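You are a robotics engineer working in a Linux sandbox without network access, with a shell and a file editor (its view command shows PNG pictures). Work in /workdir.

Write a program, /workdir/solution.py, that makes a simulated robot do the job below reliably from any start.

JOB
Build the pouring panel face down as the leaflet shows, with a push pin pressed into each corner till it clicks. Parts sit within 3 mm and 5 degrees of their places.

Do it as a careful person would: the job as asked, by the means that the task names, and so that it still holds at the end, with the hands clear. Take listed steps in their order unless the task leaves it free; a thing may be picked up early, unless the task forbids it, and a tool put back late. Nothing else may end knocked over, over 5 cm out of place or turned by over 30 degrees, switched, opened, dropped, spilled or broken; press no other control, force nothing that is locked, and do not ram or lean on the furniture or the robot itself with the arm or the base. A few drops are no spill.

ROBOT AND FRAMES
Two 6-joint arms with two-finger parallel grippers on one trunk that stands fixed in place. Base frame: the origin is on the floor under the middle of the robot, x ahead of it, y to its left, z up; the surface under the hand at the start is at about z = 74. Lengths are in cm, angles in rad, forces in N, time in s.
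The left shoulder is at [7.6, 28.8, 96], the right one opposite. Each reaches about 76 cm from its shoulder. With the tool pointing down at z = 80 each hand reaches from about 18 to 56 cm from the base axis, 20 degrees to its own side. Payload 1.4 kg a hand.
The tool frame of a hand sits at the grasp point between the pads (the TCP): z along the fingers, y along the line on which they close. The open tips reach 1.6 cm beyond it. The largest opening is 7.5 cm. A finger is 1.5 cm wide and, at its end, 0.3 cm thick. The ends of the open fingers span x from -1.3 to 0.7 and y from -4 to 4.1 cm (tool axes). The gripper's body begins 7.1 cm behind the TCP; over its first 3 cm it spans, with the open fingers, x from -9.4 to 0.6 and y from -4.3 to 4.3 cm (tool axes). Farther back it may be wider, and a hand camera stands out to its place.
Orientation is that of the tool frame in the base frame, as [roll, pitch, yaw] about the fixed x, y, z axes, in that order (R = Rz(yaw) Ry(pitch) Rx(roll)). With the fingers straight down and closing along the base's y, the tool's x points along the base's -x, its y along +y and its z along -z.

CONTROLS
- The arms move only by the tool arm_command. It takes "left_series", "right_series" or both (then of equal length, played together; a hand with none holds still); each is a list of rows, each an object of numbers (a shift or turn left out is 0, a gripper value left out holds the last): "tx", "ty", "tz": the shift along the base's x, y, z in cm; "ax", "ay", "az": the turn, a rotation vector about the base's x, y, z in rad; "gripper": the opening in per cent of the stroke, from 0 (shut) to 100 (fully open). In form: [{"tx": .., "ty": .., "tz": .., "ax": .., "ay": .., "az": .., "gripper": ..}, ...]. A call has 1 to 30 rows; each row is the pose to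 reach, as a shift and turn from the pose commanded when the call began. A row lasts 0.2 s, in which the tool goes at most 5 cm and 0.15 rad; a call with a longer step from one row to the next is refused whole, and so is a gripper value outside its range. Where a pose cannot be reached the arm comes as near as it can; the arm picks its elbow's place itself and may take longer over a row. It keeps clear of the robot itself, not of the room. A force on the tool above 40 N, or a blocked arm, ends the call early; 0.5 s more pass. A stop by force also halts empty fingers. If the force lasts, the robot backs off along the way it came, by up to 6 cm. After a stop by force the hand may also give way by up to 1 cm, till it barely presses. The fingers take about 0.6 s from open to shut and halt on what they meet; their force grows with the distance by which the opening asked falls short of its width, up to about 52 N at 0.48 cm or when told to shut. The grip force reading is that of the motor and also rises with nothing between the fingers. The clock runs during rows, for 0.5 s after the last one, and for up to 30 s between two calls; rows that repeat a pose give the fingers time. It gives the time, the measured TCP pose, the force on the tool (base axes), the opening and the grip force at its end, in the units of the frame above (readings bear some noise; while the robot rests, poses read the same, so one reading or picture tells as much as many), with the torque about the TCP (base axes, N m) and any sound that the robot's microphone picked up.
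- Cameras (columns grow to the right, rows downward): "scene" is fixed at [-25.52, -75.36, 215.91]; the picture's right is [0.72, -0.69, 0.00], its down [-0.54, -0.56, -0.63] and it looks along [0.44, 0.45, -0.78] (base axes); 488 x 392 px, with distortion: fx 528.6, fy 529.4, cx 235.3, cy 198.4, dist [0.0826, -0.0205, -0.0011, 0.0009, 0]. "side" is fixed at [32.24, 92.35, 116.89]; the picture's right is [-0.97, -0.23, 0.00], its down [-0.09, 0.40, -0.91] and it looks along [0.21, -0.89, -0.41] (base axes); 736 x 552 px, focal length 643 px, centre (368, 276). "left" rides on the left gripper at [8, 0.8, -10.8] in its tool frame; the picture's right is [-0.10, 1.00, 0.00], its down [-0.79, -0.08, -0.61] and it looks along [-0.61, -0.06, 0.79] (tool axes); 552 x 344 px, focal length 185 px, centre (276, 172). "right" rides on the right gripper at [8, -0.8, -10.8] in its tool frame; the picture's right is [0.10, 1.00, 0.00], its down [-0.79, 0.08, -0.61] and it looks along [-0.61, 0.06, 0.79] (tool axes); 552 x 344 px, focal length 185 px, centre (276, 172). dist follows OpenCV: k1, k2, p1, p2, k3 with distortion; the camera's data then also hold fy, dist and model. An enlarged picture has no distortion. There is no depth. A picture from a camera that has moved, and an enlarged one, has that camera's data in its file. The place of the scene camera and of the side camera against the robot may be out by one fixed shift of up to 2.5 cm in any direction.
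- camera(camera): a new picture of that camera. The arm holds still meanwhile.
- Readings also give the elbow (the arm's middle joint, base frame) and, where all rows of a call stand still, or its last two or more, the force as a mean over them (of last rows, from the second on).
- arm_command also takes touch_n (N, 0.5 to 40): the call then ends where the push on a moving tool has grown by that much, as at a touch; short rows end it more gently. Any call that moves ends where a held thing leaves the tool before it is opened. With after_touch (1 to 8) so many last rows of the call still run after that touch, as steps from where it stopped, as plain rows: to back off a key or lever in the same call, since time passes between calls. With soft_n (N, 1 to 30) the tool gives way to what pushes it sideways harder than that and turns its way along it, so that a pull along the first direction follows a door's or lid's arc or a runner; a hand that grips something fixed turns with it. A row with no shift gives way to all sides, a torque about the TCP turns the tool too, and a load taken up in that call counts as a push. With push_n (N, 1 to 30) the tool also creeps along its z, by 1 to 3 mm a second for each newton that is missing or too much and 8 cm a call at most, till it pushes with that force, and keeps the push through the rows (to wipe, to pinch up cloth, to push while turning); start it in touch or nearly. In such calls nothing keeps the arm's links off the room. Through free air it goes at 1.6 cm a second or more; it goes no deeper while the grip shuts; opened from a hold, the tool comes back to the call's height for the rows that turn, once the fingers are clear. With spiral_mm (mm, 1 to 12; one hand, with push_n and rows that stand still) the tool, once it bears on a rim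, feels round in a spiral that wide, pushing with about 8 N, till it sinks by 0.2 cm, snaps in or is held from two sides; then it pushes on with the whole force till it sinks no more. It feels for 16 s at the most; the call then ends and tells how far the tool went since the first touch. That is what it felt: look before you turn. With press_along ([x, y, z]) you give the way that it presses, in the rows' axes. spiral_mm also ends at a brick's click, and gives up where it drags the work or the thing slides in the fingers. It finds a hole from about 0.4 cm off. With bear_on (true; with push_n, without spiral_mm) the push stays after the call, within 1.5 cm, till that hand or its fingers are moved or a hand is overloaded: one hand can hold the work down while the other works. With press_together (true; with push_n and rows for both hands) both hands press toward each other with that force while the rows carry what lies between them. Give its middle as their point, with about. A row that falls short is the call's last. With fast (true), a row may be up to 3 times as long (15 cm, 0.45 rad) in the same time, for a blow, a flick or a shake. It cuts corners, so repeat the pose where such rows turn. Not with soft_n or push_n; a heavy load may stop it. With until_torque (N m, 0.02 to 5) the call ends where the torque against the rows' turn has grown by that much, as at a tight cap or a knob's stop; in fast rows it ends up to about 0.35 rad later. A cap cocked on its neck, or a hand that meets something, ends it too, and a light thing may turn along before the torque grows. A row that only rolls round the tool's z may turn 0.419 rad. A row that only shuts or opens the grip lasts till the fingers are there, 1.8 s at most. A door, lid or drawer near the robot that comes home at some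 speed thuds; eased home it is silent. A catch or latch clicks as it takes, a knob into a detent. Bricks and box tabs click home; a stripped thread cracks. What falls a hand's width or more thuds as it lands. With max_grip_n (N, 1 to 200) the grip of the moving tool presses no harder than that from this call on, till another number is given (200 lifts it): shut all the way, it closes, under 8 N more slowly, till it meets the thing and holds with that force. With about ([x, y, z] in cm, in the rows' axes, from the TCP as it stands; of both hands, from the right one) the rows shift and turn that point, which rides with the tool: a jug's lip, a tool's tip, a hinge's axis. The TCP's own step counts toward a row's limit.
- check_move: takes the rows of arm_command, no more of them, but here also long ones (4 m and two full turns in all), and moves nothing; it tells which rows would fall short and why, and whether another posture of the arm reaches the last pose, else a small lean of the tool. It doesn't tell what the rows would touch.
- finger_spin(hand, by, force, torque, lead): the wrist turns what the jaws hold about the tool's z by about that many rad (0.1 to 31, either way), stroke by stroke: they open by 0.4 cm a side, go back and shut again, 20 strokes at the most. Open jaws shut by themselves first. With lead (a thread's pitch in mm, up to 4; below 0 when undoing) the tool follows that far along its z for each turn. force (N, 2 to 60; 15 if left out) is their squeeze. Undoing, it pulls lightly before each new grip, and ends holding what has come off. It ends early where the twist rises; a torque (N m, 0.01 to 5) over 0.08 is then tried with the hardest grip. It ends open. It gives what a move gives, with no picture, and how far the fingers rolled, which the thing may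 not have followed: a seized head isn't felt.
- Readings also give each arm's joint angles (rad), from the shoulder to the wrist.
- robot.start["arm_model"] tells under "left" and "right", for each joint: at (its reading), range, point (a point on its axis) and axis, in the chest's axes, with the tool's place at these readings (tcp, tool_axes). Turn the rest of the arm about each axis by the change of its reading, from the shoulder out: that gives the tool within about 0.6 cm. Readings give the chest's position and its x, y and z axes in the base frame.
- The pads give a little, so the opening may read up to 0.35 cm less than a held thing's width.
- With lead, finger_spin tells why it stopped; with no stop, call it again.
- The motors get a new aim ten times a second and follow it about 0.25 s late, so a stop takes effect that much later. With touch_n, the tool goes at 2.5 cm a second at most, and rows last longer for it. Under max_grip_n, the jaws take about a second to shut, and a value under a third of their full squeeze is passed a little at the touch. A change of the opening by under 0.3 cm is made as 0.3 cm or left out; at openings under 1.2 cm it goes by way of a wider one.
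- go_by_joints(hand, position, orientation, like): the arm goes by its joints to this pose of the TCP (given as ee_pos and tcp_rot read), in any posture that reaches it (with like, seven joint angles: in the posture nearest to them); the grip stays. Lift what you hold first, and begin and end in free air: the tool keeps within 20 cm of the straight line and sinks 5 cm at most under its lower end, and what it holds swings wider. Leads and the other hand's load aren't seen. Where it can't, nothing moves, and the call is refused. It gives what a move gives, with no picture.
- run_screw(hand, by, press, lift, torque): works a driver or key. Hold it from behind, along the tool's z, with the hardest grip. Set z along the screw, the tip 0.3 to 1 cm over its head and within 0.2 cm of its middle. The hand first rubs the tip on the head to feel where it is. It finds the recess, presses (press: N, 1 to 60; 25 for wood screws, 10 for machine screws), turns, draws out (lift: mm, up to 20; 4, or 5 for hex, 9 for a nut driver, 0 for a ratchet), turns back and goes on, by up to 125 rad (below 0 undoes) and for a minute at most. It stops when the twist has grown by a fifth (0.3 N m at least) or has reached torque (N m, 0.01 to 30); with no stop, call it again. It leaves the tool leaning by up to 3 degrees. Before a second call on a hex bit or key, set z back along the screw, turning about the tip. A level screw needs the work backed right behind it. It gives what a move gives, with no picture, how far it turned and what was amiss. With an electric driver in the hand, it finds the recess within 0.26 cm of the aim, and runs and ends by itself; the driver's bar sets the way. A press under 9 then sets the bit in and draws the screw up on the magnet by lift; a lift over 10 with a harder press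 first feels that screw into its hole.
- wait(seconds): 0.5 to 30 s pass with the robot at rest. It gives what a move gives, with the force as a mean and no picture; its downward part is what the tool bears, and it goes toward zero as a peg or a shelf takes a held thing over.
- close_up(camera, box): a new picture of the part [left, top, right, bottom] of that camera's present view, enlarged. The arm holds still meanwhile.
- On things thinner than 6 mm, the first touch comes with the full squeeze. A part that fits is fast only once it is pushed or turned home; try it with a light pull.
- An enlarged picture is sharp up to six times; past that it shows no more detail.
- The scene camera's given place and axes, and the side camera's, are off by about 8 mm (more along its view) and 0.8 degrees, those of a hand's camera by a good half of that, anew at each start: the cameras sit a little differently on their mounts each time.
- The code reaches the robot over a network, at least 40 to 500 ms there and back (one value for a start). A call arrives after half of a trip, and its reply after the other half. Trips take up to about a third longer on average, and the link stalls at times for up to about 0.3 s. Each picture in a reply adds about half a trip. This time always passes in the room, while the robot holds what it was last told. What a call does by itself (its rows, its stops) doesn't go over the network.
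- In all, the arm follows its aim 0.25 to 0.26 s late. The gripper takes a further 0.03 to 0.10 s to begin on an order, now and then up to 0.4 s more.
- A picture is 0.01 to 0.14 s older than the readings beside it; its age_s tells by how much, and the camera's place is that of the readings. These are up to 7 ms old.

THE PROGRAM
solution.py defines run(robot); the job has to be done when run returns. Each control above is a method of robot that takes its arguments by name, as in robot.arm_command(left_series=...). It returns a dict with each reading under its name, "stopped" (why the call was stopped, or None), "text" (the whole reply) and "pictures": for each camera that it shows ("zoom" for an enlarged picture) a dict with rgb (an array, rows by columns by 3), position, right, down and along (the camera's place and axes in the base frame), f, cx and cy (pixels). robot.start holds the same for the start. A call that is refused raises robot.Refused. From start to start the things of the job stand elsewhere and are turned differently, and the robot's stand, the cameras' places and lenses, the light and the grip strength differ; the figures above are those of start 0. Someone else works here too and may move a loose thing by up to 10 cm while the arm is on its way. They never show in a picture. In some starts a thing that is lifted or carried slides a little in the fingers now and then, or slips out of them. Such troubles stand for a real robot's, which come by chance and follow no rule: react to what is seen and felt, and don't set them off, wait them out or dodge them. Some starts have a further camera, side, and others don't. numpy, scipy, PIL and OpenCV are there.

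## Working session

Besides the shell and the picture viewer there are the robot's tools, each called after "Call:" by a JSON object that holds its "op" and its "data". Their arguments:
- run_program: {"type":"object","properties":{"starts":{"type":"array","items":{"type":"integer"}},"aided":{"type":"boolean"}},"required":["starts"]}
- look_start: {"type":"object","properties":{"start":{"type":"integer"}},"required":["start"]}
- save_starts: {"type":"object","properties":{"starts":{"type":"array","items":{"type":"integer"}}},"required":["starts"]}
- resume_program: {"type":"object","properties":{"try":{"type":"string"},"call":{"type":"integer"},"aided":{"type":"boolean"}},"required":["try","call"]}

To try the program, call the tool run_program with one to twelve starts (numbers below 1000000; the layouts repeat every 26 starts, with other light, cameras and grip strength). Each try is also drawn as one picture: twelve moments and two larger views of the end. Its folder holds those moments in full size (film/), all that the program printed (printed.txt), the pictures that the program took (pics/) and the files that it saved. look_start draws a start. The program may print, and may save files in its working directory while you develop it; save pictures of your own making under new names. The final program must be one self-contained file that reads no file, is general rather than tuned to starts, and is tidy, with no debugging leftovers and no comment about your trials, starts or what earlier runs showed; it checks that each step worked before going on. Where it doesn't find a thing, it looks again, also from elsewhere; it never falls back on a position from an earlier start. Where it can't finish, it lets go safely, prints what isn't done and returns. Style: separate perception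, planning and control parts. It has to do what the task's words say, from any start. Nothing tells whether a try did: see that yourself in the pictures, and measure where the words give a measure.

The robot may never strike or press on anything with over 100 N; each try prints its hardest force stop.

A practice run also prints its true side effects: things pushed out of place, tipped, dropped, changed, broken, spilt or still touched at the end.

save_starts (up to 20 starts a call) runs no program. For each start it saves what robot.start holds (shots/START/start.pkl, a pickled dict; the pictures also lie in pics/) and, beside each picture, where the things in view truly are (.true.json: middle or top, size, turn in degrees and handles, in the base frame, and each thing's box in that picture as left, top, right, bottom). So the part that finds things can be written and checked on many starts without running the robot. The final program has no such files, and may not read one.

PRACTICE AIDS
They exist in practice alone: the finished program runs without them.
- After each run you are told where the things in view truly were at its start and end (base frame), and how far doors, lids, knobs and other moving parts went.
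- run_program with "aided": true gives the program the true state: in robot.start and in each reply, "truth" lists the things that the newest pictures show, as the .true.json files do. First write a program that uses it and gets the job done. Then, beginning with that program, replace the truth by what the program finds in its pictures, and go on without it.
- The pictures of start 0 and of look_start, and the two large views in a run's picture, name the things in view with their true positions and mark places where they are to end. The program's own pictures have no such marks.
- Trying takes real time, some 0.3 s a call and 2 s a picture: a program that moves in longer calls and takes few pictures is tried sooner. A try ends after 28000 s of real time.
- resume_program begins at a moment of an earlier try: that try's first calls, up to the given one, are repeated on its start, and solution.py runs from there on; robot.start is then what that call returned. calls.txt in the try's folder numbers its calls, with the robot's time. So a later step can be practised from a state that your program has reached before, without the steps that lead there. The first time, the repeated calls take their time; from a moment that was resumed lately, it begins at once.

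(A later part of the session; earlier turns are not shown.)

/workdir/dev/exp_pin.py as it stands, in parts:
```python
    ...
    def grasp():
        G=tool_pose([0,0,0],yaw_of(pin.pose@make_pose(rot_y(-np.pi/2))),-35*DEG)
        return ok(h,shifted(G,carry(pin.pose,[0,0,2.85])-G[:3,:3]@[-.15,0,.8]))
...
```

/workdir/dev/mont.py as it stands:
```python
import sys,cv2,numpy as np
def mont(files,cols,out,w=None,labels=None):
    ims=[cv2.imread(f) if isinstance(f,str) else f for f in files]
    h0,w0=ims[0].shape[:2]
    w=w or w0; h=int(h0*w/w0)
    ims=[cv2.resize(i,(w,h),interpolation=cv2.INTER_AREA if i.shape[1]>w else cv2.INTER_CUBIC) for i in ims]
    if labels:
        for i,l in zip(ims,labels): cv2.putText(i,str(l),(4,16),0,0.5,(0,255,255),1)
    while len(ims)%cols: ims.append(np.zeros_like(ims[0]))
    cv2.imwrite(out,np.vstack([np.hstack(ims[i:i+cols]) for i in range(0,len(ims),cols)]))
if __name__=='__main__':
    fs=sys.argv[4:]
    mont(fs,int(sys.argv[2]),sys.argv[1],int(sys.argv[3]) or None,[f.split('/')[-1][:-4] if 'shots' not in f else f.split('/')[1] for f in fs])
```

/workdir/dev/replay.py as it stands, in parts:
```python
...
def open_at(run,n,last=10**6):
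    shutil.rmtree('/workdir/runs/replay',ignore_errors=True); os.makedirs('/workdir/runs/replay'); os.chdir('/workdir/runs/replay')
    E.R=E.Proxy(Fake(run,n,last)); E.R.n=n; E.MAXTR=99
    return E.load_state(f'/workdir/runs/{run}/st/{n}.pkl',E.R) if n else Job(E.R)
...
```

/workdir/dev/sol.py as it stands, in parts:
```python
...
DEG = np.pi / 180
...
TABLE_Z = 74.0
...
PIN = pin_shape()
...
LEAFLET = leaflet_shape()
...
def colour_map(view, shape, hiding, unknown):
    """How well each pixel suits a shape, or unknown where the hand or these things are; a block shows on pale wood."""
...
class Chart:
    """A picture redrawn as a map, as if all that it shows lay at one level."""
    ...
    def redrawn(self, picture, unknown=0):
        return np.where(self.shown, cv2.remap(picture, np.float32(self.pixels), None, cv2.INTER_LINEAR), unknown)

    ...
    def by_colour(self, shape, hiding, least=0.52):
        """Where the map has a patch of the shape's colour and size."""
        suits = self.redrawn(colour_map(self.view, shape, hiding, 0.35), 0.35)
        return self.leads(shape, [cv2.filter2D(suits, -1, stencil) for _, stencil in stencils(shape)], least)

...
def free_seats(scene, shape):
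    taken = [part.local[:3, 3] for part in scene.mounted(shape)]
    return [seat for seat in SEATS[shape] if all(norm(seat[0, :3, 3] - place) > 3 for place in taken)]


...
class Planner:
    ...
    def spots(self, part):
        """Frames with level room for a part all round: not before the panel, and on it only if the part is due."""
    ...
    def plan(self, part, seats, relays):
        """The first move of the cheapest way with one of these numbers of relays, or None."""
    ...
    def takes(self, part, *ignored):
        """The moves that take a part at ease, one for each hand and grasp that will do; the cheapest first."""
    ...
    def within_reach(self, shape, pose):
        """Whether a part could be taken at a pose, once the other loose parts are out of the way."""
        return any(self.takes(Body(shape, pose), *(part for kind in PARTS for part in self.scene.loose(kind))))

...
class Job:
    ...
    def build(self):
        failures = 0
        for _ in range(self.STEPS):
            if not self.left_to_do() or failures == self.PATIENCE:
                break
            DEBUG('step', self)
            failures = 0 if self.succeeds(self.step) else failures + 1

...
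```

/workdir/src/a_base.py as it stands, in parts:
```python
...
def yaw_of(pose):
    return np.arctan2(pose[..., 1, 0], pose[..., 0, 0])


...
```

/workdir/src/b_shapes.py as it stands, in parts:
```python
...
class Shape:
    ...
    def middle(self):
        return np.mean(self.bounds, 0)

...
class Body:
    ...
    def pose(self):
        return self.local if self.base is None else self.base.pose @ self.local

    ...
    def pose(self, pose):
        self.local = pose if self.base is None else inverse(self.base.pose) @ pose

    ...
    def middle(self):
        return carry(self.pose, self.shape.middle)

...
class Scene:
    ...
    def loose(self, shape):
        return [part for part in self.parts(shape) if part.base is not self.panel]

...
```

Call:
{"op": "run_program", "data": {"starts": [100,101,102,103,121,123,106,107,109,110,115,119]}}

```text
start 100: the program ran to its end; ended at 1577 s after 1231 calls; force stops 0; side effects: none; picture: runs/044_start100/film.png
truly, at the start (base frame, cm): long bar middle [63.5, 29.9, 75.0], turned 177.0 degrees; short bar middle [46.3, -12.4, 75.0], turned 169.0 degrees; long bar middle [43.1, 43.8, 75.0], turned -84.0 degrees; short bar middle [48.2, -20.9, 75.0], turned -1.0 degrees; corner block middle [51.8, 54.6, 74.9], turned -104.0 degrees; corner block middle [56.3, 45.6, 74.9], turned -172.0 degrees; corner block middle [74.7, -24.9, 74.9], turned -143.0 degrees; corner block middle [46.3, -29.4, 74.9], turned -89.0 degrees; blue push pin middle [52.8, -39.0, 75.2], turned -56.0 degrees; blue push pin middle [36.4, -27.2, 75.2], turned 146.0 degrees; blue push pin middle [67.5, -9.8, 75.2], turned -125.0 degrees; blue push pin middle [41.3, -39.4, 75.2], turned 173.0 degrees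; birch panel middle [52.0, 7.0, 75.9], turned -90.0 degrees
truly, at the end (base frame, cm): long bar middle [57.1, 6.8, 75.9], turned 90.0 degrees; short bar middle [48.0, -4.6, 75.9], turned 180.0 degrees; long bar middle [39.1, 6.9, 75.9], turned 90.0 degrees; short bar middle [48.1, 18.4, 75.9], turned 0.0 degrees; corner block middle [40.7, 16.8, 76.4], turned 90.0 degrees; corner block middle [55.5, 16.8, 76.4], turned 0.0 degrees; corner block middle [40.7, -3.0, 76.4], turned 180.0 degrees; corner block middle [55.5, -3.1, 76.4], turned -91.0 degrees; blue push pin middle [39.1, -4.6, 78.4], turned -56.0 degrees; blue push pin middle [57.0, -4.6, 78.4], turned -179.0 degrees; blue push pin middle [57.0, 18.4, 78.4], turned -143.0 degrees; blue push pin middle [39.1, 18.4, 78.4], turned 134.0 degrees
LEFT {} real 1181 troubles ['660:the corner block does not go on ', '791:the corner block does not go on ', '975:a push pin is not to be seen on ']

start 101: the program ran to its end; ended at 1716 s after 1144 calls; force stops 0; side effects: none; picture: runs/044_start101/film.png
truly, at the start (base frame, cm): long bar middle [43.3, 21.1, 75.0], turned 1.0 degrees; short bar middle [30.8, -14.0, 75.0], turned 91.0 degrees; long bar middle [40.7, 49.7, 75.0], turned 28.0 degrees; short bar middle [49.5, -31.4, 75.0], turned 18.0 degrees; corner block middle [44.3, 32.9, 74.9], turned 147.0 degrees; corner block middle [65.3, 37.3, 74.9], turned -124.0 degrees; corner block middle [58.7, -49.4, 74.9], turned -78.0 degrees; corner block middle [71.2, -35.2, 74.9], turned -98.0 degrees; blue push pin middle [33.9, -32.4, 75.2], turned -156.0 degrees; blue push pin middle [34.4, -42.2, 75.2], turned -106.0 degrees; blue push pin middle [65.3, -1.4, 75.2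], turned 112.0 degrees; blue push pin middle [65.6, -20.6, 75.2], turned -47.0 degrees; birch panel middle [47.0, 2.0, 75.9], turned -90.0 degrees
truly, at the end (base frame, cm): long bar middle [56.0, 1.9, 75.9], turned 90.0 degrees; short bar middle [47.0, -9.5, 75.9], turned 0.0 degrees; long bar middle [38.0, 2.0, 75.9], turned -90.0 degrees; short bar middle [47.1, 13.5, 75.9], turned 0.0 degrees; corner block middle [39.6, -7.8, 76.4], turned 179.0 degrees; corner block middle [54.3, -8.0, 76.4], turned -91.0 degrees; corner block middle [39.7, 12.0, 76.4], turned 90.0 degrees; corner block middle [54.5, 11.9, 76.4], turned -1.0 degrees; blue push pin middle [38.1, 13.6, 78.4], turned 148.0 degrees; blue push pin middle [38.0, -9.4, 78.4], turned -74.0 degrees; blue push pin middle [55.9, -9.6, 78.4], turned -133.0 degrees; blue push pin middle [56.0, 13.4, 78.4], turned -148.0 degrees
LEFT {} real 1226 troubles ['708:the corner block does not go on ']

start 102: the program ran to its end; ended at 1605 s after 994 calls; force stops 0; side effects: none; picture: runs/044_start102/film.png
truly, at the start (base frame, cm): long bar middle [52.5, 25.6, 75.0], turned -164.0 degrees; short bar middle [42.3, -19.2, 75.0], turned 2.0 degrees; long bar middle [24.2, 14.8, 75.0], turned -94.0 degrees; short bar middle [41.9, -24.9, 75.0], turned 180.0 degrees; corner block middle [32.8, 45.1, 74.9], turned 13.0 degrees; corner block middle [27.2, 33.3, 74.9], turned 78.0 degrees; corner block middle [29.9, -42.9, 74.9], turned 28.0 degrees; corner block middle [39.4, -47.0, 74.9], turned 88.0 degrees; blue push pin middle [28.3, -20.1, 75.2], turned 173.0 degrees; blue push pin middle [61.5, 0.3, 75.2], turned 135.0 degrees; blue push pin middle [38.7, -35.6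, 75.2], turned -112.0 degrees; blue push pin middle [72.1, -26.8, 75.2], turned 51.0 degrees; birch panel middle [42.0, 2.0, 75.9], turned -90.0 degrees
truly, at the end (base frame, cm): long bar middle [51.1, 2.0, 75.9], turned 90.0 degrees; short bar middle [42.1, 13.4, 75.9], turned 0.0 degrees; long bar middle [33.1, 2.0, 75.9], turned -90.0 degrees; short bar middle [42.1, -9.6, 75.9], turned 180.0 degrees; corner block middle [49.5, 11.8, 76.4], turned -2.0 degrees; corner block middle [34.7, 11.9, 76.4], turned 90.0 degrees; corner block middle [34.7, -8.0, 76.4], turned 180.0 degrees; corner block middle [49.4, -8.0, 76.4], turned -90.0 degrees; blue push pin middle [51.0, 13.4, 78.4], turned -166.0 degrees; blue push pin middle [51.0, -9.6, 78.4], turned -163.0 degrees; blue push pin middle [33.1, -9.5, 78.4], turned -94.0 degrees; blue push pin middle [33.2, 13.5, 78.4], turned 60.0 degrees
LEFT {} real 1138 troubles []

start 103: the program ran to its end; ended at 1733 s after 1017 calls; force stops 0; side effects: none; picture: runs/044_start103/film.png
truly, at the start (base frame, cm): long bar middle [30.4, 28.3, 75.0], turned 98.0 degrees; short bar middle [30.8, -3.5, 75.0], turned 75.0 degrees; long bar middle [47.8, 39.0, 75.0], turned 163.0 degrees; short bar middle [36.4, -30.7, 75.0], turned -83.0 degrees; corner block middle [69.4, 44.6, 74.9], turned 39.0 degrees; corner block middle [64.5, 27.6, 74.9], turned -113.0 degrees; corner block middle [44.7, -10.2, 74.9], turned -151.0 degrees; corner block middle [51.8, -20.1, 74.9], turned -110.0 degrees; blue push pin middle [64.8, 13.1, 75.2], turned -173.0 degrees; blue push pin middle [64.5, -27.3, 75.2], turned 168.0 degrees; blue push pin middle [56.7, -39.4, 75.2], turned -62.0 degrees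; blue push pin middle [66.7, 3.6, 75.2], turned 124.0 degrees; birch panel middle [47.0, 12.0, 75.9], turned -90.0 degrees
truly, at the end (base frame, cm): long bar middle [38.2, 12.0, 75.9], turned 90.0 degrees; short bar middle [47.0, 23.6, 75.9], turned -180.0 degrees; long bar middle [56.2, 12.2, 75.9], turned 90.0 degrees; short bar middle [47.3, 0.5, 75.9], turned 1.0 degrees; corner block middle [54.5, 22.1, 76.4], turned 0.0 degrees; corner block middle [39.7, 21.9, 76.4], turned 90.0 degrees; corner block middle [54.6, 2.3, 76.4], turned -90.0 degrees; corner block middle [39.9, 2.1, 76.4], turned -179.0 degrees; blue push pin middle [56.1, 23.6, 78.4], turned -167.0 degrees; blue push pin middle [64.5, -27.3, 75.2], turned 168.0 degrees; blue push pin middle [38.3, 0.4, 78.4], turned -156.0 degrees; blue push pin middle [56.2, 0.6, 78.4], turned 144.0 degrees
LEFT {'push pin': 1} real 1379 troubles ['303:a corner block is not where it w', '984:there is no way for a push pin', '987:there is no way for a push pin', '992:there is no way for a push pin', '997:there is no way for a push pin', '1000:there is no way for a push pin', '1004:there is no way for a push pin', '1007:there is no way for a push pin', '1015:there is no way for a push pin']

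start 121: the program ran to its end; ended at 1656 s after 1229 calls; force stops 0; side effects: none; picture: runs/044_start121/film.png
truly, at the start (base frame, cm): long bar middle [46.5, 21.6, 75.0], turned 168.0 degrees; short bar middle [44.5, -17.4, 75.0], turned -3.0 degrees; long bar middle [59.1, 29.5, 75.0], turned 6.0 degrees; short bar middle [50.9, -28.3, 75.0], turned -14.0 degrees; corner block middle [42.9, 47.8, 74.9], turned -74.0 degrees; corner block middle [55.5, 37.2, 74.9], turned -11.0 degrees; corner block middle [75.4, -42.9, 74.9], turned 78.0 degrees; corner block middle [54.8, -41.7, 74.9], turned -15.0 degrees; blue push pin middle [67.3, -5.2, 75.2], turned -16.0 degrees; blue push pin middle [36.3, -23.1, 75.2], turned 118.0 degrees; blue push pin middle [42.9, -38.1, 75.2], turned -144.0 degrees; blue push pin middle [78.7, -30.1, 75.2], turned 154.0 degrees; birch panel middle [52.0, 2.0, 75.9], turned -90.0 degrees
truly, at the end (base frame, cm): long bar middle [38.9, 1.6, 75.9], turned 90.0 degrees; short bar middle [47.8, -10.0, 75.9], turned 0.0 degrees; long bar middle [56.8, 1.5, 75.9], turned -90.0 degrees; short bar middle [47.9, 13.1, 75.9], turned 0.0 degrees; corner block middle [40.5, 11.5, 76.4], turned 90.0 degrees; corner block middle [55.2, 11.4, 76.4], turned 0.0 degrees; corner block middle [55.3, -8.3, 76.4], turned -90.0 degrees; corner block middle [40.5, -8.3, 76.4], turned -180.0 degrees; blue push pin middle [56.8, 13.1, 78.4], turned -135.0 degrees; blue push pin middle [39.0, -9.9, 78.4], turned 169.0 degrees; blue push pin middle [38.9, 13.1, 78.4], turned -174.0 degrees; blue push pin middle [56.8, -9.9, 78.4], turned 68.0 degrees
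LEFT {} real 1245 troubles []

start 123: the program ran to its end; ended at 2646 s after 1535 calls; force stops 0; side effects: none; picture: runs/044_start123/film.png
truly, at the start (base frame, cm): long bar middle [59.3, 36.0, 75.0], turned 10.0 degrees; short bar middle [50.3, -5.2, 75.0], turned -7.0 degrees; long bar middle [56.0, 45.0, 75.0], turned -4.0 degrees; short bar middle [37.0, -21.6, 75.0], turned 93.0 degrees; corner block middle [65.8, 55.4, 74.9], turned 35.0 degrees; corner block middle [43.5, 65.1, 74.9], turned 112.0 degrees; corner block middle [44.2, -14.4, 74.9], turned 171.0 degrees; corner block middle [73.0, 2.7, 74.9], turned 168.0 degrees; blue push pin middle [75.6, -10.5, 75.2], turned -73.0 degrees; blue push pin middle [47.2, -22.4, 75.2], turned -80.0 degrees; blue push pin middle [51.6, -30.3, 75.2], turned -70.0 degrees; blue push pin middle [56.9, -16.3, 75.2], turned -21.0 degrees; birch panel middle [52.0, 17.0, 75.9], turned -90.0 degrees
truly, at the end (base frame, cm): long bar middle [39.8, 16.5, 75.9], turned -90.0 degrees; short bar middle [48.8, 5.0, 75.9], turned 0.0 degrees; long bar middle [57.8, 16.6, 75.9], turned -90.0 degrees; short bar middle [48.8, 28.1, 75.9], turned -180.0 degrees; corner block middle [56.2, 6.6, 76.4], turned -89.0 degrees; corner block middle [41.4, 26.5, 76.4], turned 90.0 degrees; corner block middle [41.5, 6.7, 76.4], turned -179.0 degrees; corner block middle [56.2, 26.5, 76.4], turned 0.0 degrees; blue push pin middle [57.8, 5.1, 78.4], turned 122.0 degrees; blue push pin middle [57.7, 28.1, 78.4], turned -161.0 degrees; blue push pin middle [39.9, 5.1, 78.4], turned -86.0 degrees; blue push pin middle [39.8, 28.1, 78.4], turned -145.0 degrees
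LEFT {} real 1696 troubles ['87:a short bar is not where it was', '522:a corner block is not where it w', '1322:a push pin is not to be seen on ', '1325:a push pin is not where it was']

start 106: the program ran to its end; ended at 1406 s after 972 calls; force stops 0; side effects: none; picture: runs/044_start106/film.png
truly, at the start (base frame, cm): long bar middle [51.4, 27.4, 75.0], turned 4.0 degrees; short bar middle [43.9, -14.9, 75.0], turned 0.0 degrees; long bar middle [44.1, 32.9, 75.0], turned 3.0 degrees; short bar middle [47.9, -32.2, 75.0], turned 64.0 degrees; corner block middle [61.6, 40.9, 74.9], turned -149.0 degrees; corner block middle [43.6, 54.8, 74.9], turned 65.0 degrees; corner block middle [33.6, -28.7, 74.9], turned 109.0 degrees; corner block middle [65.9, -42.2, 74.9], turned 102.0 degrees; blue push pin middle [71.1, -16.2, 75.2], turned -154.0 degrees; blue push pin middle [63.9, -2.4, 75.2], turned 150.0 degrees; blue push pin middle [72.2, -22.4, 75.2], turned -144.0 degrees; blue push pin middle [58.4, -38.5, 75.2], turned -99.0 degrees; birch panel middle [47.0, 7.0, 75.9], turned -90.0 degrees
truly, at the end (base frame, cm): long bar middle [56.2, 7.2, 75.9], turned -90.0 degrees; short bar middle [47.1, 18.6, 75.9], turned 0.0 degrees; long bar middle [38.2, 7.0, 75.9], turned -90.0 degrees; short bar middle [47.3, -4.4, 75.9], turned 0.0 degrees; corner block middle [39.8, 16.9, 76.4], turned 90.0 degrees; corner block middle [54.5, 17.1, 76.4], turned 0.0 degrees; corner block middle [39.9, -2.9, 76.4], turned -180.0 degrees; corner block middle [54.7, -2.8, 76.4], turned -90.0 degrees; blue push pin middle [38.3, -4.5, 78.4], turned 42.0 degrees; blue push pin middle [56.1, 18.6, 78.4], turned -158.0 degrees; blue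 push pin middle [56.2, -4.4, 78.4], turned 180.0 degrees; blue push pin middle [38.2, 18.5, 78.4], turned 175.0 degrees
LEFT {} real 1068 troubles []

start 107: the program ran to its end; ended at 1260 s after 951 calls; force stops 0; side effects: none; picture: runs/044_start107/film.png
truly, at the start (base frame, cm): long bar middle [47.0, 37.5, 75.0], turned 0.0 degrees; short bar middle [47.7, -7.9, 75.0], turned 24.0 degrees; long bar middle [43.0, 47.0, 75.0], turned 6.0 degrees; short bar middle [29.6, 3.4, 75.0], turned 98.0 degrees; corner block middle [33.6, 61.1, 74.9], turned 40.0 degrees; corner block middle [31.4, 30.9, 74.9], turned -123.0 degrees; corner block middle [69.7, -4.2, 74.9], turned -180.0 degrees; corner block middle [58.6, -30.4, 74.9], turned 6.0 degrees; blue push pin middle [66.0, 19.6, 75.2], turned 145.0 degrees; blue push pin middle [68.4, -21.0, 75.2], turned -72.0 degrees; blue push pin middle [50.8, -21.4, 75.2], turned -67.0 degrees; blue push pin middle [39.5, -24.9, 75.2], turned 146.0 degrees; birch panel middle [47.0, 17.0, 75.9], turned -90.0 degrees
truly, at the end (base frame, cm): long bar middle [38.0, 17.1, 75.9], turned -90.0 degrees; short bar middle [47.0, 5.5, 75.9], turned 0.0 degrees; long bar middle [56.0, 17.0, 75.9], turned -90.0 degrees; short bar middle [47.1, 28.5, 75.9], turned 180.0 degrees; corner block middle [54.4, 7.0, 76.4], turned -90.0 degrees; corner block middle [39.7, 26.9, 76.4], turned 90.0 degrees; corner block middle [54.4, 26.8, 76.4], turned 1.0 degrees; corner block middle [39.6, 7.2, 76.4], turned -180.0 degrees; blue push pin middle [56.0, 28.4, 78.4], turned -126.0 degrees; blue push pin middle [55.9, 5.4, 78.4], turned -156.0 degrees; blue push pin middle [38.1, 28.5, 78.4],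 turned -178.0 degrees; blue push pin middle [38.0, 5.5, 78.4], turned 163.0 degrees
LEFT {} real 957 troubles ['140:a long bar is not where it was']

start 109: the program ran to its end; ended at 1524 s after 918 calls; force stops 0; side effects: none; picture: runs/044_start109/film.png
truly, at the start (base frame, cm): long bar middle [56.7, 43.8, 75.0], turned -84.0 degrees; short bar middle [28.6, -16.7, 75.0], turned -90.0 degrees; long bar middle [34.0, 60.4, 75.0], turned 76.0 degrees; short bar middle [34.2, -1.5, 75.0], turned 2.0 degrees; corner block middle [44.0, 61.9, 74.9], turned 126.0 degrees; corner block middle [37.1, 39.8, 74.9], turned -66.0 degrees; corner block middle [35.6, -17.8, 74.9], turned -165.0 degrees; corner block middle [45.4, -11.8, 74.9], turned 158.0 degrees; blue push pin middle [50.9, -12.1, 75.2], turned 169.0 degrees; blue push pin middle [61.0, 18.9, 75.2], turned 15.0 degrees; blue push pin middle [45.0, -27.9, 75.2], turned -143.0 degrees; blue push pin middle [62.8, 0.9, 75.2], turned -147.0 degrees; birch panel middle [42.0, 17.0, 75.9], turned -90.0 degrees; panel leaflet middle [77.5, 18.5, 87.3], turned -91.0 degrees
truly, at the end (base frame, cm): long bar middle [33.0, 16.9, 75.9], turned 90.0 degrees; short bar middle [42.1, 5.4, 75.9], turned 0.0 degrees; long bar middle [51.0, 16.9, 75.9], turned -90.0 degrees; short bar middle [42.0, 28.4, 75.9], turned 0.0 degrees; corner block middle [49.3, 7.1, 76.4], turned -89.0 degrees; corner block middle [49.3, 26.9, 76.4], turned 0.0 degrees; corner block middle [34.6, 7.0, 76.4], turned 180.0 degrees; corner block middle [34.7, 26.8, 76.4], turned 89.0 degrees; blue push pin middle [51.0, 28.5, 78.4], turned 122.0 degrees; blue push pin middle [33.1, 28.5, 78.4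], turned -166.0 degrees; blue push pin middle [33.1, 5.5, 78.4], turned -66.0 degrees; blue push pin middle [51.0, 5.5, 78.4], turned -145.0 degrees
LEFT {} real 999 troubles ['525:a corner block does not sit righ']

start 110: the program ran to its end; ended at 1470 s after 762 calls; force stops 0; side effects: none; picture: runs/044_start110/film.png
truly, at the start (base frame, cm): long bar middle [31.6, 60.3, 75.0], turned 78.0 degrees; short bar middle [32.7, -29.9, 75.0], turned 147.0 degrees; long bar middle [44.9, 38.4, 75.0], turned -23.0 degrees; short bar middle [40.7, -10.2, 75.0], turned 61.0 degrees; corner block middle [57.1, 59.2, 74.9], turned 114.0 degrees; corner block middle [22.4, 37.9, 74.9], turned 79.0 degrees; corner block middle [29.3, -6.5, 74.9], turned -178.0 degrees; corner block middle [47.3, -28.0, 74.9], turned 61.0 degrees; blue push pin middle [56.4, 3.8, 75.2], turned 71.0 degrees; blue push pin middle [55.8, 15.7, 75.2], turned 120.0 degrees; blue push pin middle [60.4, -13.9, 75.2], turned -166.0 degrees; blue push pin middle [55.1, -22.0, 75.2], turned 26.0 degrees; birch panel middle [37.0, 17.0, 75.9], turned -90.0 degrees
truly, at the end (base frame, cm): long bar middle [46.0, 17.0, 75.9], turned -90.0 degrees; short bar middle [37.0, 5.5, 75.9], turned -180.0 degrees; long bar middle [28.0, 17.1, 75.9], turned -90.0 degrees; short bar middle [37.0, 28.5, 75.9], turned -180.0 degrees; corner block middle [44.4, 7.1, 76.4], turned -90.0 degrees; corner block middle [29.7, 27.0, 76.4], turned 89.0 degrees; corner block middle [44.3, 27.0, 76.4], turned 0.0 degrees; corner block middle [29.6, 7.1, 76.4], turned -180.0 degrees; blue push pin middle [56.4, 3.8, 75.2], turned 71.0 degrees; blue push pin middle [55.8, 15.7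, 75.2], turned 120.0 degrees; blue push pin middle [46.0, 5.5, 78.4], turned -154.0 degrees; blue push pin middle [45.9, 28.5, 78.4], turned -96.0 degrees; birch panel middle [37.0, 17.0, 75.9], turned -90.0 degrees
LEFT {'push pin': 2} real 1919 troubles ['96:a long bar is not where it was', '700:there is no way for a push pin', '710:there is no way for a push pin', '716:there is no way for a push pin', '721:there is no way for a push pin', '738:there is no way for a push pin', '745:there is no way for a push pin', '751:there is no way for a push pin', '760:there is no way for a push pin']

start 115: the program ran to its end; ended at 1681 s after 1014 calls; force stops 0; side effects: none; picture: runs/044_start115/film.png
truly, at the start (base frame, cm): long bar middle [43.5, 31.9, 75.0], turned -2.0 degrees; short bar middle [34.1, -9.2, 75.0], turned 170.0 degrees; long bar middle [32.8, 39.1, 75.0], turned -11.0 degrees; short bar middle [26.1, -24.4, 75.0], turned -128.0 degrees; corner block middle [30.1, 51.0, 74.9], turned -61.0 degrees; corner block middle [46.8, 48.0, 74.9], turned 64.0 degrees; corner block middle [65.2, -19.9, 74.9], turned -164.0 degrees; corner block middle [43.5, -21.9, 74.9], turned 77.0 degrees; blue push pin middle [54.2, 12.1, 75.2], turned 175.0 degrees; blue push pin middle [45.8, -35.8, 75.2], turned -154.0 degrees; blue push pin middle [59.4, -10.0, 75.2], turned -79.0 degrees; blue push pin middle [55.4, -27.5, 75.2], turned -121.0 degrees; birch panel middle [37.0, 12.0, 75.9], turned -90.0 degrees
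truly, at the end (base frame, cm): long bar middle [45.9, 11.9, 75.9], turned -91.0 degrees; short bar middle [37.0, 23.5, 75.9], turned 180.0 degrees; long bar middle [28.0, 12.1, 75.9], turned -90.0 degrees; short bar middle [36.9, 0.5, 75.9], turned 180.0 degrees; corner block middle [44.4, 21.9, 76.4], turned -1.0 degrees; corner block middle [29.8, 22.0, 76.4], turned 91.0 degrees; corner block middle [44.3, 2.0, 76.4], turned -91.0 degrees; corner block middle [29.5, 2.1, 76.4], turned 180.0 degrees; blue push pin middle [27.9, 0.6, 78.4], turned 71.0 degrees; blue push pin middle [46.0, 23.4, 78.4], turned -128.0 degrees; blue push pin middle [28.1, 23.6, 78.4], turned -123.0 degrees; blue push pin middle [45.8, 0.4, 78.4], turned 169.0 degrees
LEFT {} real 1123 troubles ['823:a push pin does not sit right']

start 119: the program ran to its end; ended at 1304 s after 929 calls; force stops 0; side effects: none; picture: runs/044_start119/film.png
truly, at the start (base frame, cm): long bar middle [49.2, 29.9, 75.0], turned -24.0 degrees; short bar middle [27.2, -12.6, 75.0], turned 99.0 degrees; long bar middle [36.6, 40.8, 75.0], turned 2.0 degrees; short bar middle [62.8, -32.7, 75.0], turned 70.0 degrees; corner block middle [38.0, 56.2, 74.9], turned -105.0 degrees; corner block middle [60.2, 15.5, 74.9], turned 26.0 degrees; corner block middle [28.0, -28.7, 74.9], turned -21.0 degrees; corner block middle [38.2, -15.5, 74.9], turned -117.0 degrees; blue push pin middle [61.3, 0.0, 75.2], turned 164.0 degrees; blue push pin middle [40.6, -26.1, 75.2], turned 148.0 degrees; blue push pin middle [50.0, -26.1, 75.2], turned -120.0 degrees; blue push pin middle [58.0, -11.0, 75.2], turned -50.0 degrees; birch panel middle [42.0, 7.0, 75.9], turned -90.0 degrees
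truly, at the end (base frame, cm): long bar middle [33.0, 7.0, 75.9], turned -90.0 degrees; short bar middle [42.0, 18.5, 75.9], turned 180.0 degrees; long bar middle [51.0, 6.9, 75.9], turned -90.0 degrees; short bar middle [42.0, -4.6, 75.9], turned 0.0 degrees; corner block middle [49.4, 16.9, 76.4], turned 0.0 degrees; corner block middle [34.7, 16.9, 76.4], turned 90.0 degrees; corner block middle [34.6, -3.0, 76.4], turned -180.0 degrees; corner block middle [49.3, -3.0, 76.4], turned -90.0 degrees; blue push pin middle [51.0, 18.5, 78.4], turned 96.0 degrees; blue push pin middle [51.0, -4.5, 78.4], turned 171.0 degrees; blue push pin middle [33.1, 18.5, 78.4], turned -153.0 degrees; blue push pin middle [33.0, -4.6, 78.4], turned -56.0 degrees
LEFT {} real 1054 troubles ['571:a push pin is not where it was']
```

```bash
cd /workdir; grep "look\|TROUBLE" runs/044_start103/log.txt | cut -c1-90 | head -60; echo; grep "look\|TROUBLE" runs/044_start110/log.txt | cut -c1-90 | head -70
```

```text
  70 look 0 right [36. -8. 96.] 0 2 2 2 0
  79 look 1 right [36. 12. 94.] 1 2 4 2 0
  85 look 2 right [ 50. -15.  94.] 1 2 4 4 1
  91 look 3 left [31. 43. 98.] 1 2 4 4 1
  96 look 4 left [39. 50. 95.] 2 2 4 4 1
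 303 TROUBLE a corner block is not where it was
 306 look 0 left [51. 46. 97.] 2 2 3 4 1
 309 look 1 left [49. 36. 93.] 2 2 4 4 1
 389 look 0 left [44. 39. 96.] 2 2 4 4 1
 984 TROUBLE there is no way for a push pin
 987 look 0 right [ 41. -32.  92.] 2 2 4 4 1
 987 TROUBLE there is no way for a push pin
 992 look 0 right [ 46. -23. 101.] 2 2 4 4 1
 992 TROUBLE there is no way for a push pin
 997 look 0 right [ 46. -23. 101.] 2 2 4 4 1
 997 TROUBLE there is no way for a push pin
1000 look 0 right [ 50. -15.  95.] 2 2 4 4 1
1000 TROUBLE there is no way for a push pin
1004 look 0 right [ 46. -23. 100.] 2 2 4 4 1
1004 TROUBLE there is no way for a push pin
1007 look 0 right [ 48. -32. 104.] 2 2 4 4 1
1007 TROUBLE there is no way for a push pin
1012 look 0 right [ 46. -23. 100.] 2 2 4 3 1
1015 look 1 right [ 50. -15.  95.] 2 2 4 4 1
1015 TROUBLE there is no way for a push pin

  80 look 0 right [ 24.   0. 100.] 1 2 3 3 1
  86 look 1 right [ 41.  -9. 102.] 1 2 3 4 1
  94 look 2 left [ 44.  48. 100.] 2 2 4 4 1
  96 TROUBLE a long bar is not where it was
 101 look 0 left [31. 33. 93.] 1 2 4 4 1
 106 look 1 left [37. 22. 96.] 2 2 4 4 1
 700 TROUBLE there is no way for a push pin
 710 look 0 left [43.  4. 98.] 2 2 4 4 1
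 710 TROUBLE there is no way for a push pin
 716 look 0 left [40. 11. 95.] 2 2 4 4 1
 716 TROUBLE there is no way for a push pin
 721 look 0 left [45. 14. 97.] 2 2 4 4 1
 721 TROUBLE there is no way for a push pin
 729 look 0 left [43. 14. 96.] 2 2 4 3 1
 738 look 1 left [42. 20. 92.] 2 2 4 4 1
 738 TROUBLE there is no way for a push pin
 745 look 0 left [37. 22. 95.] 2 2 4 4 1
 745 TROUBLE there is no way for a push pin
 751 look 0 left [ 44.  12. 101.] 2 2 4 4 1
 751 TROUBLE there is no way for a push pin
 760 look 0 left [43.  5. 99.] 2 2 4 4 1
 760 TROUBLE there is no way for a push pin
```

```bash
cd /workdir; export OMP_NUM_THREADS=1 OPENBLAS_NUM_THREADS=1; ls runs/044_start103/st | sort -n | tail -12 | tr '\n' ' '; ls runs/044_start110/st | sort -n | tail -12 | tr '\n' ' '; cat > tmp/nw.py <<'E'
import sys; sys.path.insert(0,'/workdir/dev')
import replay
from xp import *
job=replay.open_at(sys.argv[1],int(sys.argv[2]))
sc,pl=job.scene,job.planner
for t in sc.things: 
    if t.base is None: print(t.shape.name,t.middle.round(1),round(np.degrees(yaw_of(t.pose))),t.pose[:3,2].round(2),t.pose[:3,3].round(1))
print('guards',[g.shape.name for g in sc.guards])
for p in sc.loose(PIN):
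    print(p.middle,'takes',[(m.hand.name,round(m.cost,1),m.grasp.final,m.grasp.exact) for m in pl.takes(p)],'reach',pl.within_reach(PIN,p.pose))
    print(' spots',len(pl.spots(p)))
    seats=free_seats(sc,PIN)
    for r in ([0],[1],[2]):
        m=pl.plan(p,seats,r); print(' ',r,m and m.cost)
E
python3 tmp/nw.py 044_start103 984; python3 tmp/nw.py 044_start110 700
```

```text
874.pkl 893.pkl 903.pkl 919.pkl 948.pkl 984.pkl 987.pkl 992.pkl 997.pkl 1000.pkl 1004.pkl 1007.pkl 591.pkl 625.pkl 643.pkl 667.pkl 700.pkl 701.pkl 710.pkl 716.pkl 721.pkl 738.pkl 745.pkl 751.pkl panel [45.6 12.7 75.8] 1 [0. 0. 1.] [45.6 12.7 74.9]
mat [45.5 12.5 74.2] 0 [0. 0. 1.] [45.5 12.5 74. ]
leaflet [81.5 16.7 87.2] 4 [-0.  0.  1.] [72.3 16.  74. ]
rack [ 59.9 -18.6  74.8] -90 [-0. -0.  1.] [ 59.9 -18.6  74. ]
guards ['stand']
panel [38.6 17.2 75.9] 0 [0. 0. 1.] [38.6 17.2 75. ]
mat [38.4 17.1 74.2] 0 [0. 0. 1.] [38.4 17.1 74. ]
push pin [57.2 15.7 75.2] -133 [ 0.68  0.72 -0.09] [56.6 15.  75.3]
push pin [57.8  3.7 75.2] 177 [ 0.99 -0.04 -0.1 ] [56.8  3.8 75.3]
rack [ 52.8 -14.   74.8] -90 [-0.01  0.    1.  ] [ 52.8 -14.   74. ]
guards ['stand', 'unknown leaflet']
[57.24 15.69 75.21] takes [] reach False
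 spots 2500
  [0] None
  [1] None
  [2] None
[57.78  3.71 75.22] takes [] reach False
 spots 2500
  [0] None
  [1] None
  [2] None
```

View /workdir/runs/044_start110/film.png

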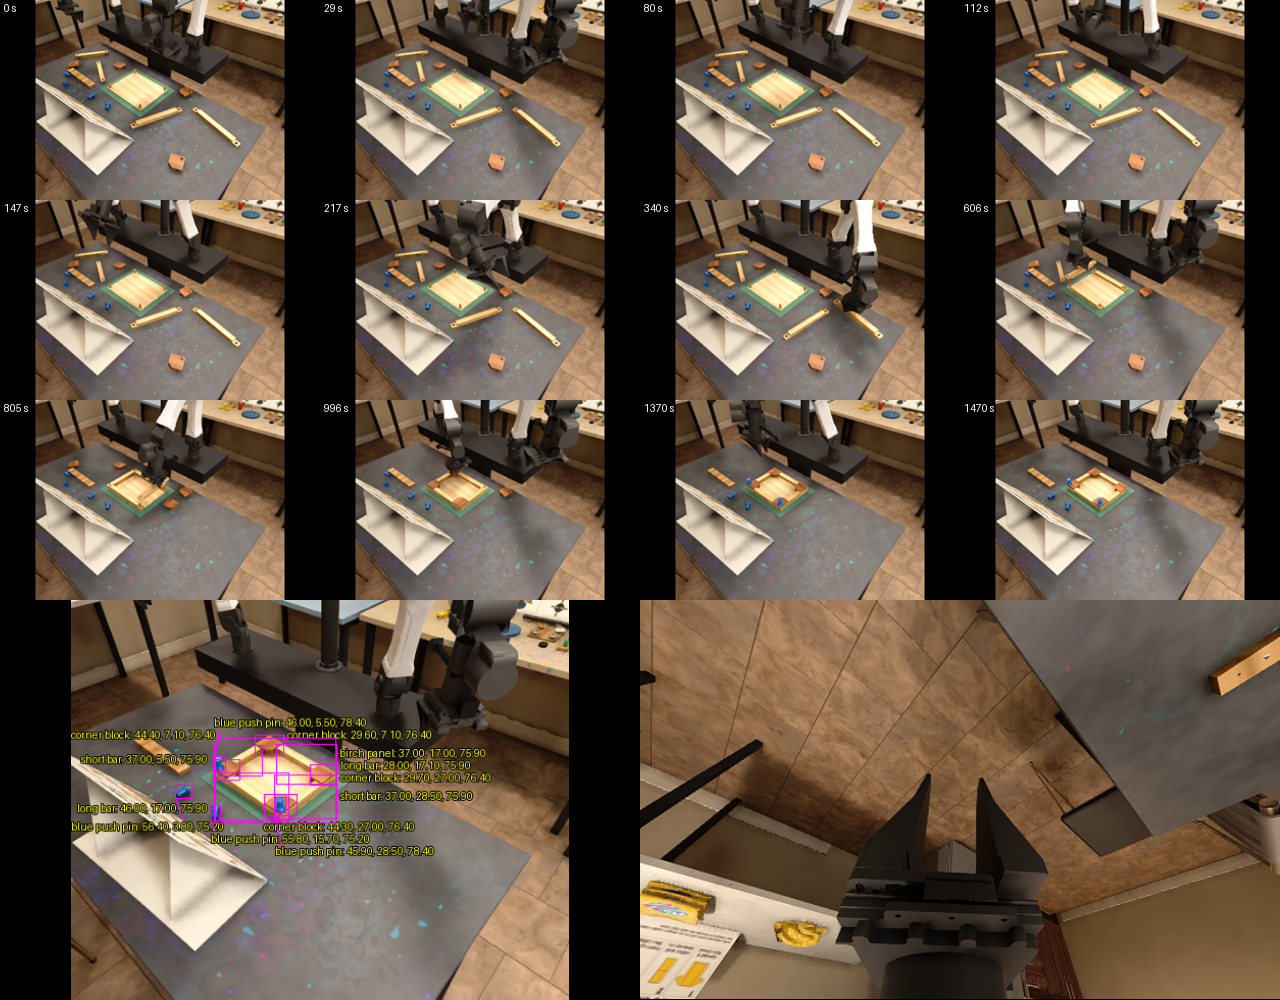

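```bash
cd /workdir; export OMP_NUM_THREADS=1 OPENBLAS_NUM_THREADS=1; python3 tmp/nw.py 044_start103 948; ls runs/044_start110/v | head -40 | tr '\n' ' '; python3 tmp/cam.py 044_start110 44 72 8; cat tmp/cam.py
```

```text
panel [45.6 12.6 75.9] 1 [0. 0. 1.] [45.6 12.6 74.9]
mat [45.5 12.5 74.2] 0 [0. 0. 1.] [45.5 12.5 74. ]
leaflet [81.5 16.7 87.2] 4 [-0.  0.  1.] [72.3 16.  74. ]
rack [ 59.9 -18.6  74.8] -90 [-0. -0.  1.] [ 59.9 -18.6  74. ]
push pin [ 62.9 -26.8  75.1] -85 [-0.09  0.99 -0.08] [ 62.9 -27.8  75.2]
guards ['stand']
[ 62.85 -26.83  75.15] takes [] reach False
 spots 2500
  [0] None
  [1] None
  [2] None
0004_001.jpg 0005_002.jpg 0008_003.jpg 0010_004.jpg 0012_005.jpg 0014_006.jpg 0017_007.jpg 0019_008.jpg 0021_009.jpg 0023_010.jpg 0026_011.jpg 0031_012.jpg 0033_013.jpg 0035_014.jpg 0037_015.jpg 0039_016.jpg 0042_017.jpg 0044_018.jpg 0046_019.jpg 0048_020.jpg 0051_021.jpg 0053_022.jpg 0053_023.jpg 0068_024.jpg 0069_025.jpg 0070_026.jpg 0071_027.jpg 0072_028.jpg 0073_029.jpg 0074_030.jpg 0075_031.jpg 0076_032.jpg 0077_033.jpg 0078_034.jpg 0079_035.jpg 0080_036.jpg 0083_037.jpg 0084_038.jpg 0085_039.jpg 0086_040.jpg """cam.py run from to [max]: montage of the plain camera pictures"""
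import sys; sys.path.insert(0,'/workdir/dev')
import replay; from xp import *
run,a,b=sys.argv[1],int(sys.argv[2]),int(sys.argv[3])
R=replay.replies(run); ims=[]
for n,(k,o) in R.items():
    if a<=n<=b and k=='camera':
        im=cv2.imread(replay.files(run)[n]); im=cv2.resize(im,(460,287)); cv2.putText(im,str(n),(3,14),0,0.5,(0,255,255),1); ims.append(im)
ims=ims[:int(sys.argv[4]) if len(sys.argv)>4 else 9]
while len(ims)%3: ims.append(0*ims[0])
cv2.imwrite('/workdir/tmp/p.png',np.vstack([np.hstack(ims[i:i+3]) for i in range(0,len(ims),3)]))
```

View /workdir/tmp/p.png

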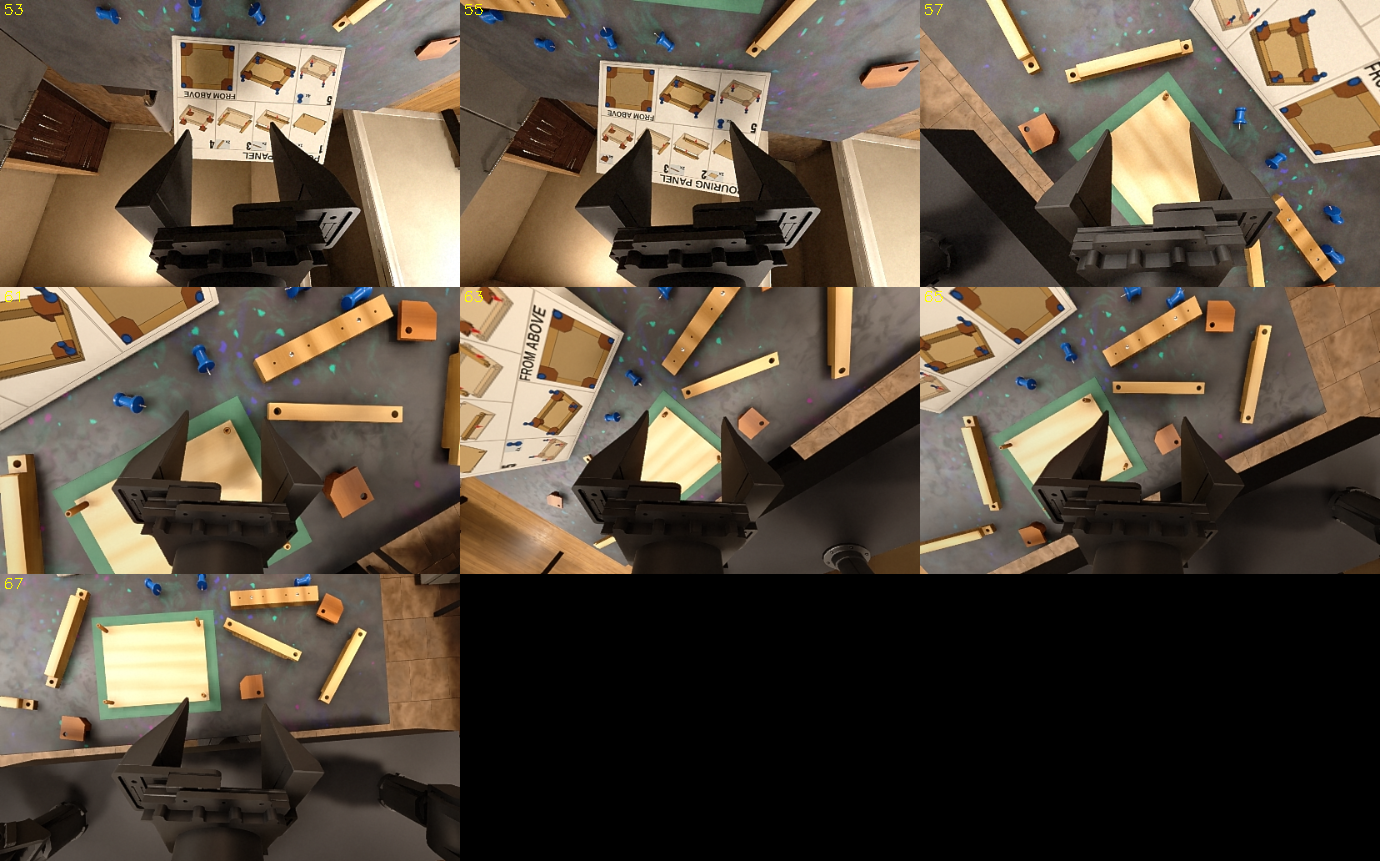

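```bash
cd /workdir; export OMP_NUM_THREADS=1 OPENBLAS_NUM_THREADS=1; cat > tmp/lf.py <<'E'
import sys; sys.path.insert(0,'/workdir/dev')
import replay
from xp import *
job=replay.open_at(sys.argv[1],0,66)
ims=[]; orig=sol.find_leaflet
def fl(view,scene):
    ch=Chart(view,TABLE_Z); print([(round(float(l.promise),2),l.place[:2].round(),round(l.yaw/DEG)) for l in ch.by_colour(LEAFLET,[scene.panel],0.3)[:4]], view.gain)
    m=colour_map(view,LEAFLET,[scene.panel],0.35)
    a=np.clip(ch.rgb,0,255)[...,::-1].astype(np.uint8)*ch.shown[...,None]; b=cv2.cvtColor(np.uint8(255*ch.redrawn(m,0.35)),cv2.COLOR_GRAY2BGR)
    ims.append(np.vstack([a[60:],b[60:]])[:,30:-20])
    return orig(view,scene)
sol.find_leaflet=fl
try: job.build()
except KeyboardInterrupt: pass
while len(ims)%3: ims.append(0*ims[0])
cv2.imwrite('/workdir/tmp/p.png',np.vstack([np.hstack(ims[i:i+3]) for i in range(0,len(ims),3)]))
E
python3 tmp/lf.py 044_start110; grep -h "pick\|fetch\|lay" runs/044_start103/log.txt | cut -c1-100; ls -d runs/*start77 runs/*start51 runs/*start25; grep -h "pick\|fetch\|lay" runs/*start77/log.txt | grep -v mount| cut -c1-100 | tail -22
```

```text
[(0.63, array([ 88., -34.]), -3), (0.62, array([89., 47.]), 3), (0.59, array([89., 37.]), 3), (0.56, array([66., 21.]), 3)] [0.6  0.63 0.66]
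[(0.57, array([67., 19.]), 0), (0.5, array([89., 73.]), 0), (0.49, array([67.,  7.]), -6), (0.47, array([89., 80.]), 0)] [0.6  0.63 0.66]
[(0.6, array([66., 15.]), 6), (0.43, array([ 51., -14.]), 0), (0.43, array([ 51., -19.]), -3), (0.43, array([ 51., -28.]), 0)] [0.6  0.63 0.66]
[(0.51, array([ 51., -16.]), -3), (0.51, array([ 51., -23.]), -3), (0.5, array([67., 12.]), -3), (0.49, array([ 36., -19.]), -30)] [0.49 0.51 0.53]
[(0.57, array([66., 21.]), 0), (0.55, array([67., 13.]), -3), (0.52, array([ 36., -18.]), -27), (0.45, array([43., -5.]), -30)] [0.49 0.51 0.53]
[(0.57, array([67., 21.]), 0), (0.55, array([67., 12.]), -3), (0.54, array([ 37., -18.]), -27), (0.52, array([ 51., -22.]), -3)] [0.49 0.51 0.53]
replay ends at 67 camera
  96 pick long bar left cost 0.5 from [46. 40. 75.] to [54. 12. 75.] relay False q [ 0.1   1.18  0.8
 112 mount long bar left cost 0.2 from [46. 39. 80.] to [54. 12. 75.] relay False q [ 0.1   1.19  0.
 154 pick long bar left cost 2.0 from [29. 29. 75.] to [37. 12. 75.] relay False q [ 0.42  0.63  1.8
 169 mount long bar left cost 1.9 from [29. 29. 80.] to [37. 12. 75.] relay False q [ 0.42  0.63  1.
 196 pick short bar left cost 1.0 from [29. -3. 75.] to [46. 24. 75.] relay False q [0.14 0.8  1.59 
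 217 mount short bar left cost 1.0 from [29. -3. 80.] to [46. 24. 75.] relay False q [0.14 0.79 1.59
 242 pick far corner block left cost 3.3 from [63. 28. 75.] to [44. 33. 74.]
 258 lay corner block left cost 2.9 from [63. 28. 79.] to [45. 33. 74.] relay True q [-0.1   0.5   2
 268 pick far push pin left cost 3.5 from [63. 14. 75.] to [55. 31. 75.]
 289 lay push pin left cost 2.8 from [63. 14. 80.] to [55. 31. 75.] relay True q [-0.18  1.01  1.23 
 299 pick far corner block left cost 3.9 from [68. 45. 75.] to [37. 33. 74.]
 309 pick rake left short bar for [73. 42. 75.] cost -8.9
 331 fetch corner block [72.9 42.  75.1] by [-10.7  -6.2   0. ] cost -8.8 bar x [ 0.5  -0.86 -0.1 ] 
 389 lay short bar left cost 3.5 from [44. 38. 90.] to [46. 11. 75.] relay True q [ 0.15  0.66  2.01
 399 pick far corner block left cost 3.4 from [63. 36. 75.] to [35. 33. 74.]
 420 lay corner block left cost 3.0 from [63. 36. 79.] to [35. 33. 74.] relay True q [0.15 0.53 2.12
 430 pick far push pin left cost 6.0 from [65.  4. 75.] to [36. -8. 75.]
 446 lay push pin left cost 2.8 from [65.  4. 80.] to [36. -8. 75.] relay True q [0.93 0.7  1.87 0.0
 456 pick short bar left cost 1.0 from [46. 11. 76.] to [45.  1. 75.] relay False q [0.63 0.98 1.21 
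 472 mount short bar left cost 1.0 from [45. 12. 80.] to [45.  1. 75.] relay False q [0.64 0.98 1.22
 507 pick corner block left cost 0.3 from [35. 33. 75.] to [53. 22. 75.] relay False q [0.15 0.96 1.
 526 mount corner block left cost 0.3 from [35. 33. 80.] to [53. 22. 75.] relay False q [0.15 0.96 1
 557 pick corner block left cost 0.5 from [ 43. -10.  75.] to [53.  3. 75.] relay False q [0.54 1.13
 573 mount corner block left cost 0.3 from [43. -9. 79.] to [53.  3. 75.] relay False q [0.54 1.11 0
 605 pick corner block left cost 1.7 from [45. 33. 75.] to [38. 22. 75.] relay False q [ 0.31  0.6  
 626 mount corner block left cost 1.7 from [44. 33. 80.] to [38. 22. 75.] relay False q [ 0.31  0.6 
 655 pick corner block right cost 1.8 from [ 50. -20.  75.] to [38.  3. 75.] relay False q [0.74 0.9
 674 mount corner block right cost 1.8 from [ 50. -20.  80.] to [38.  3. 75.] relay False q [0.74 0.
 719 pick push pin right cost 0.1 from [35. -7. 75.] to [54.  1. 77.] relay False q [ 0.68  0.8   1.
 736 mount push pin right cost 0.1 from [35. -8. 80.] to [54.  1. 77.] relay False q [ 0.67  0.8   1
 796 pick push pin left cost 0.1 from [55. 31. 75.] to [55. 24. 77.] relay False q [ 0.29  0.73  1.9
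 811 mount push pin left cost 0.1 from [55. 31. 80.] to [55. 24. 77.] relay False q [ 0.3   0.72  1.
 874 pick push pin right cost 4.6 from [ 55. -39.  75.] to [41. -6. 75.] relay True q [0.55 0.81 1.5
 893 lay push pin right cost 4.6 from [ 55. -39.  80.] to [41. -6. 75.] relay True q [0.54 0.8  1.58
 903 pick push pin right cost 1.9 from [41. -7. 75.] to [37.  1. 77.] relay False q [ 1.05  0.53  2.
 919 mount push pin right cost 1.9 from [41. -7. 80.] to [37.  1. 77.] relay False q [ 1.04  0.52  2
runs/042_start77
  87 pick long bar left cost 0.4 from [46. 40. 75.] to [54. 12. 75.] relay False q [ 0.1   1.18  0.8
 116 pick long bar left cost 0.1 from [43. 23. 76.] to [46. 13. 77.] relay True q [ 0.72  0.93  1.8 ls: cannot access 'runs/*start51': No such file or directory
ls: cannot access 'runs/*start25': No such file or directory
```

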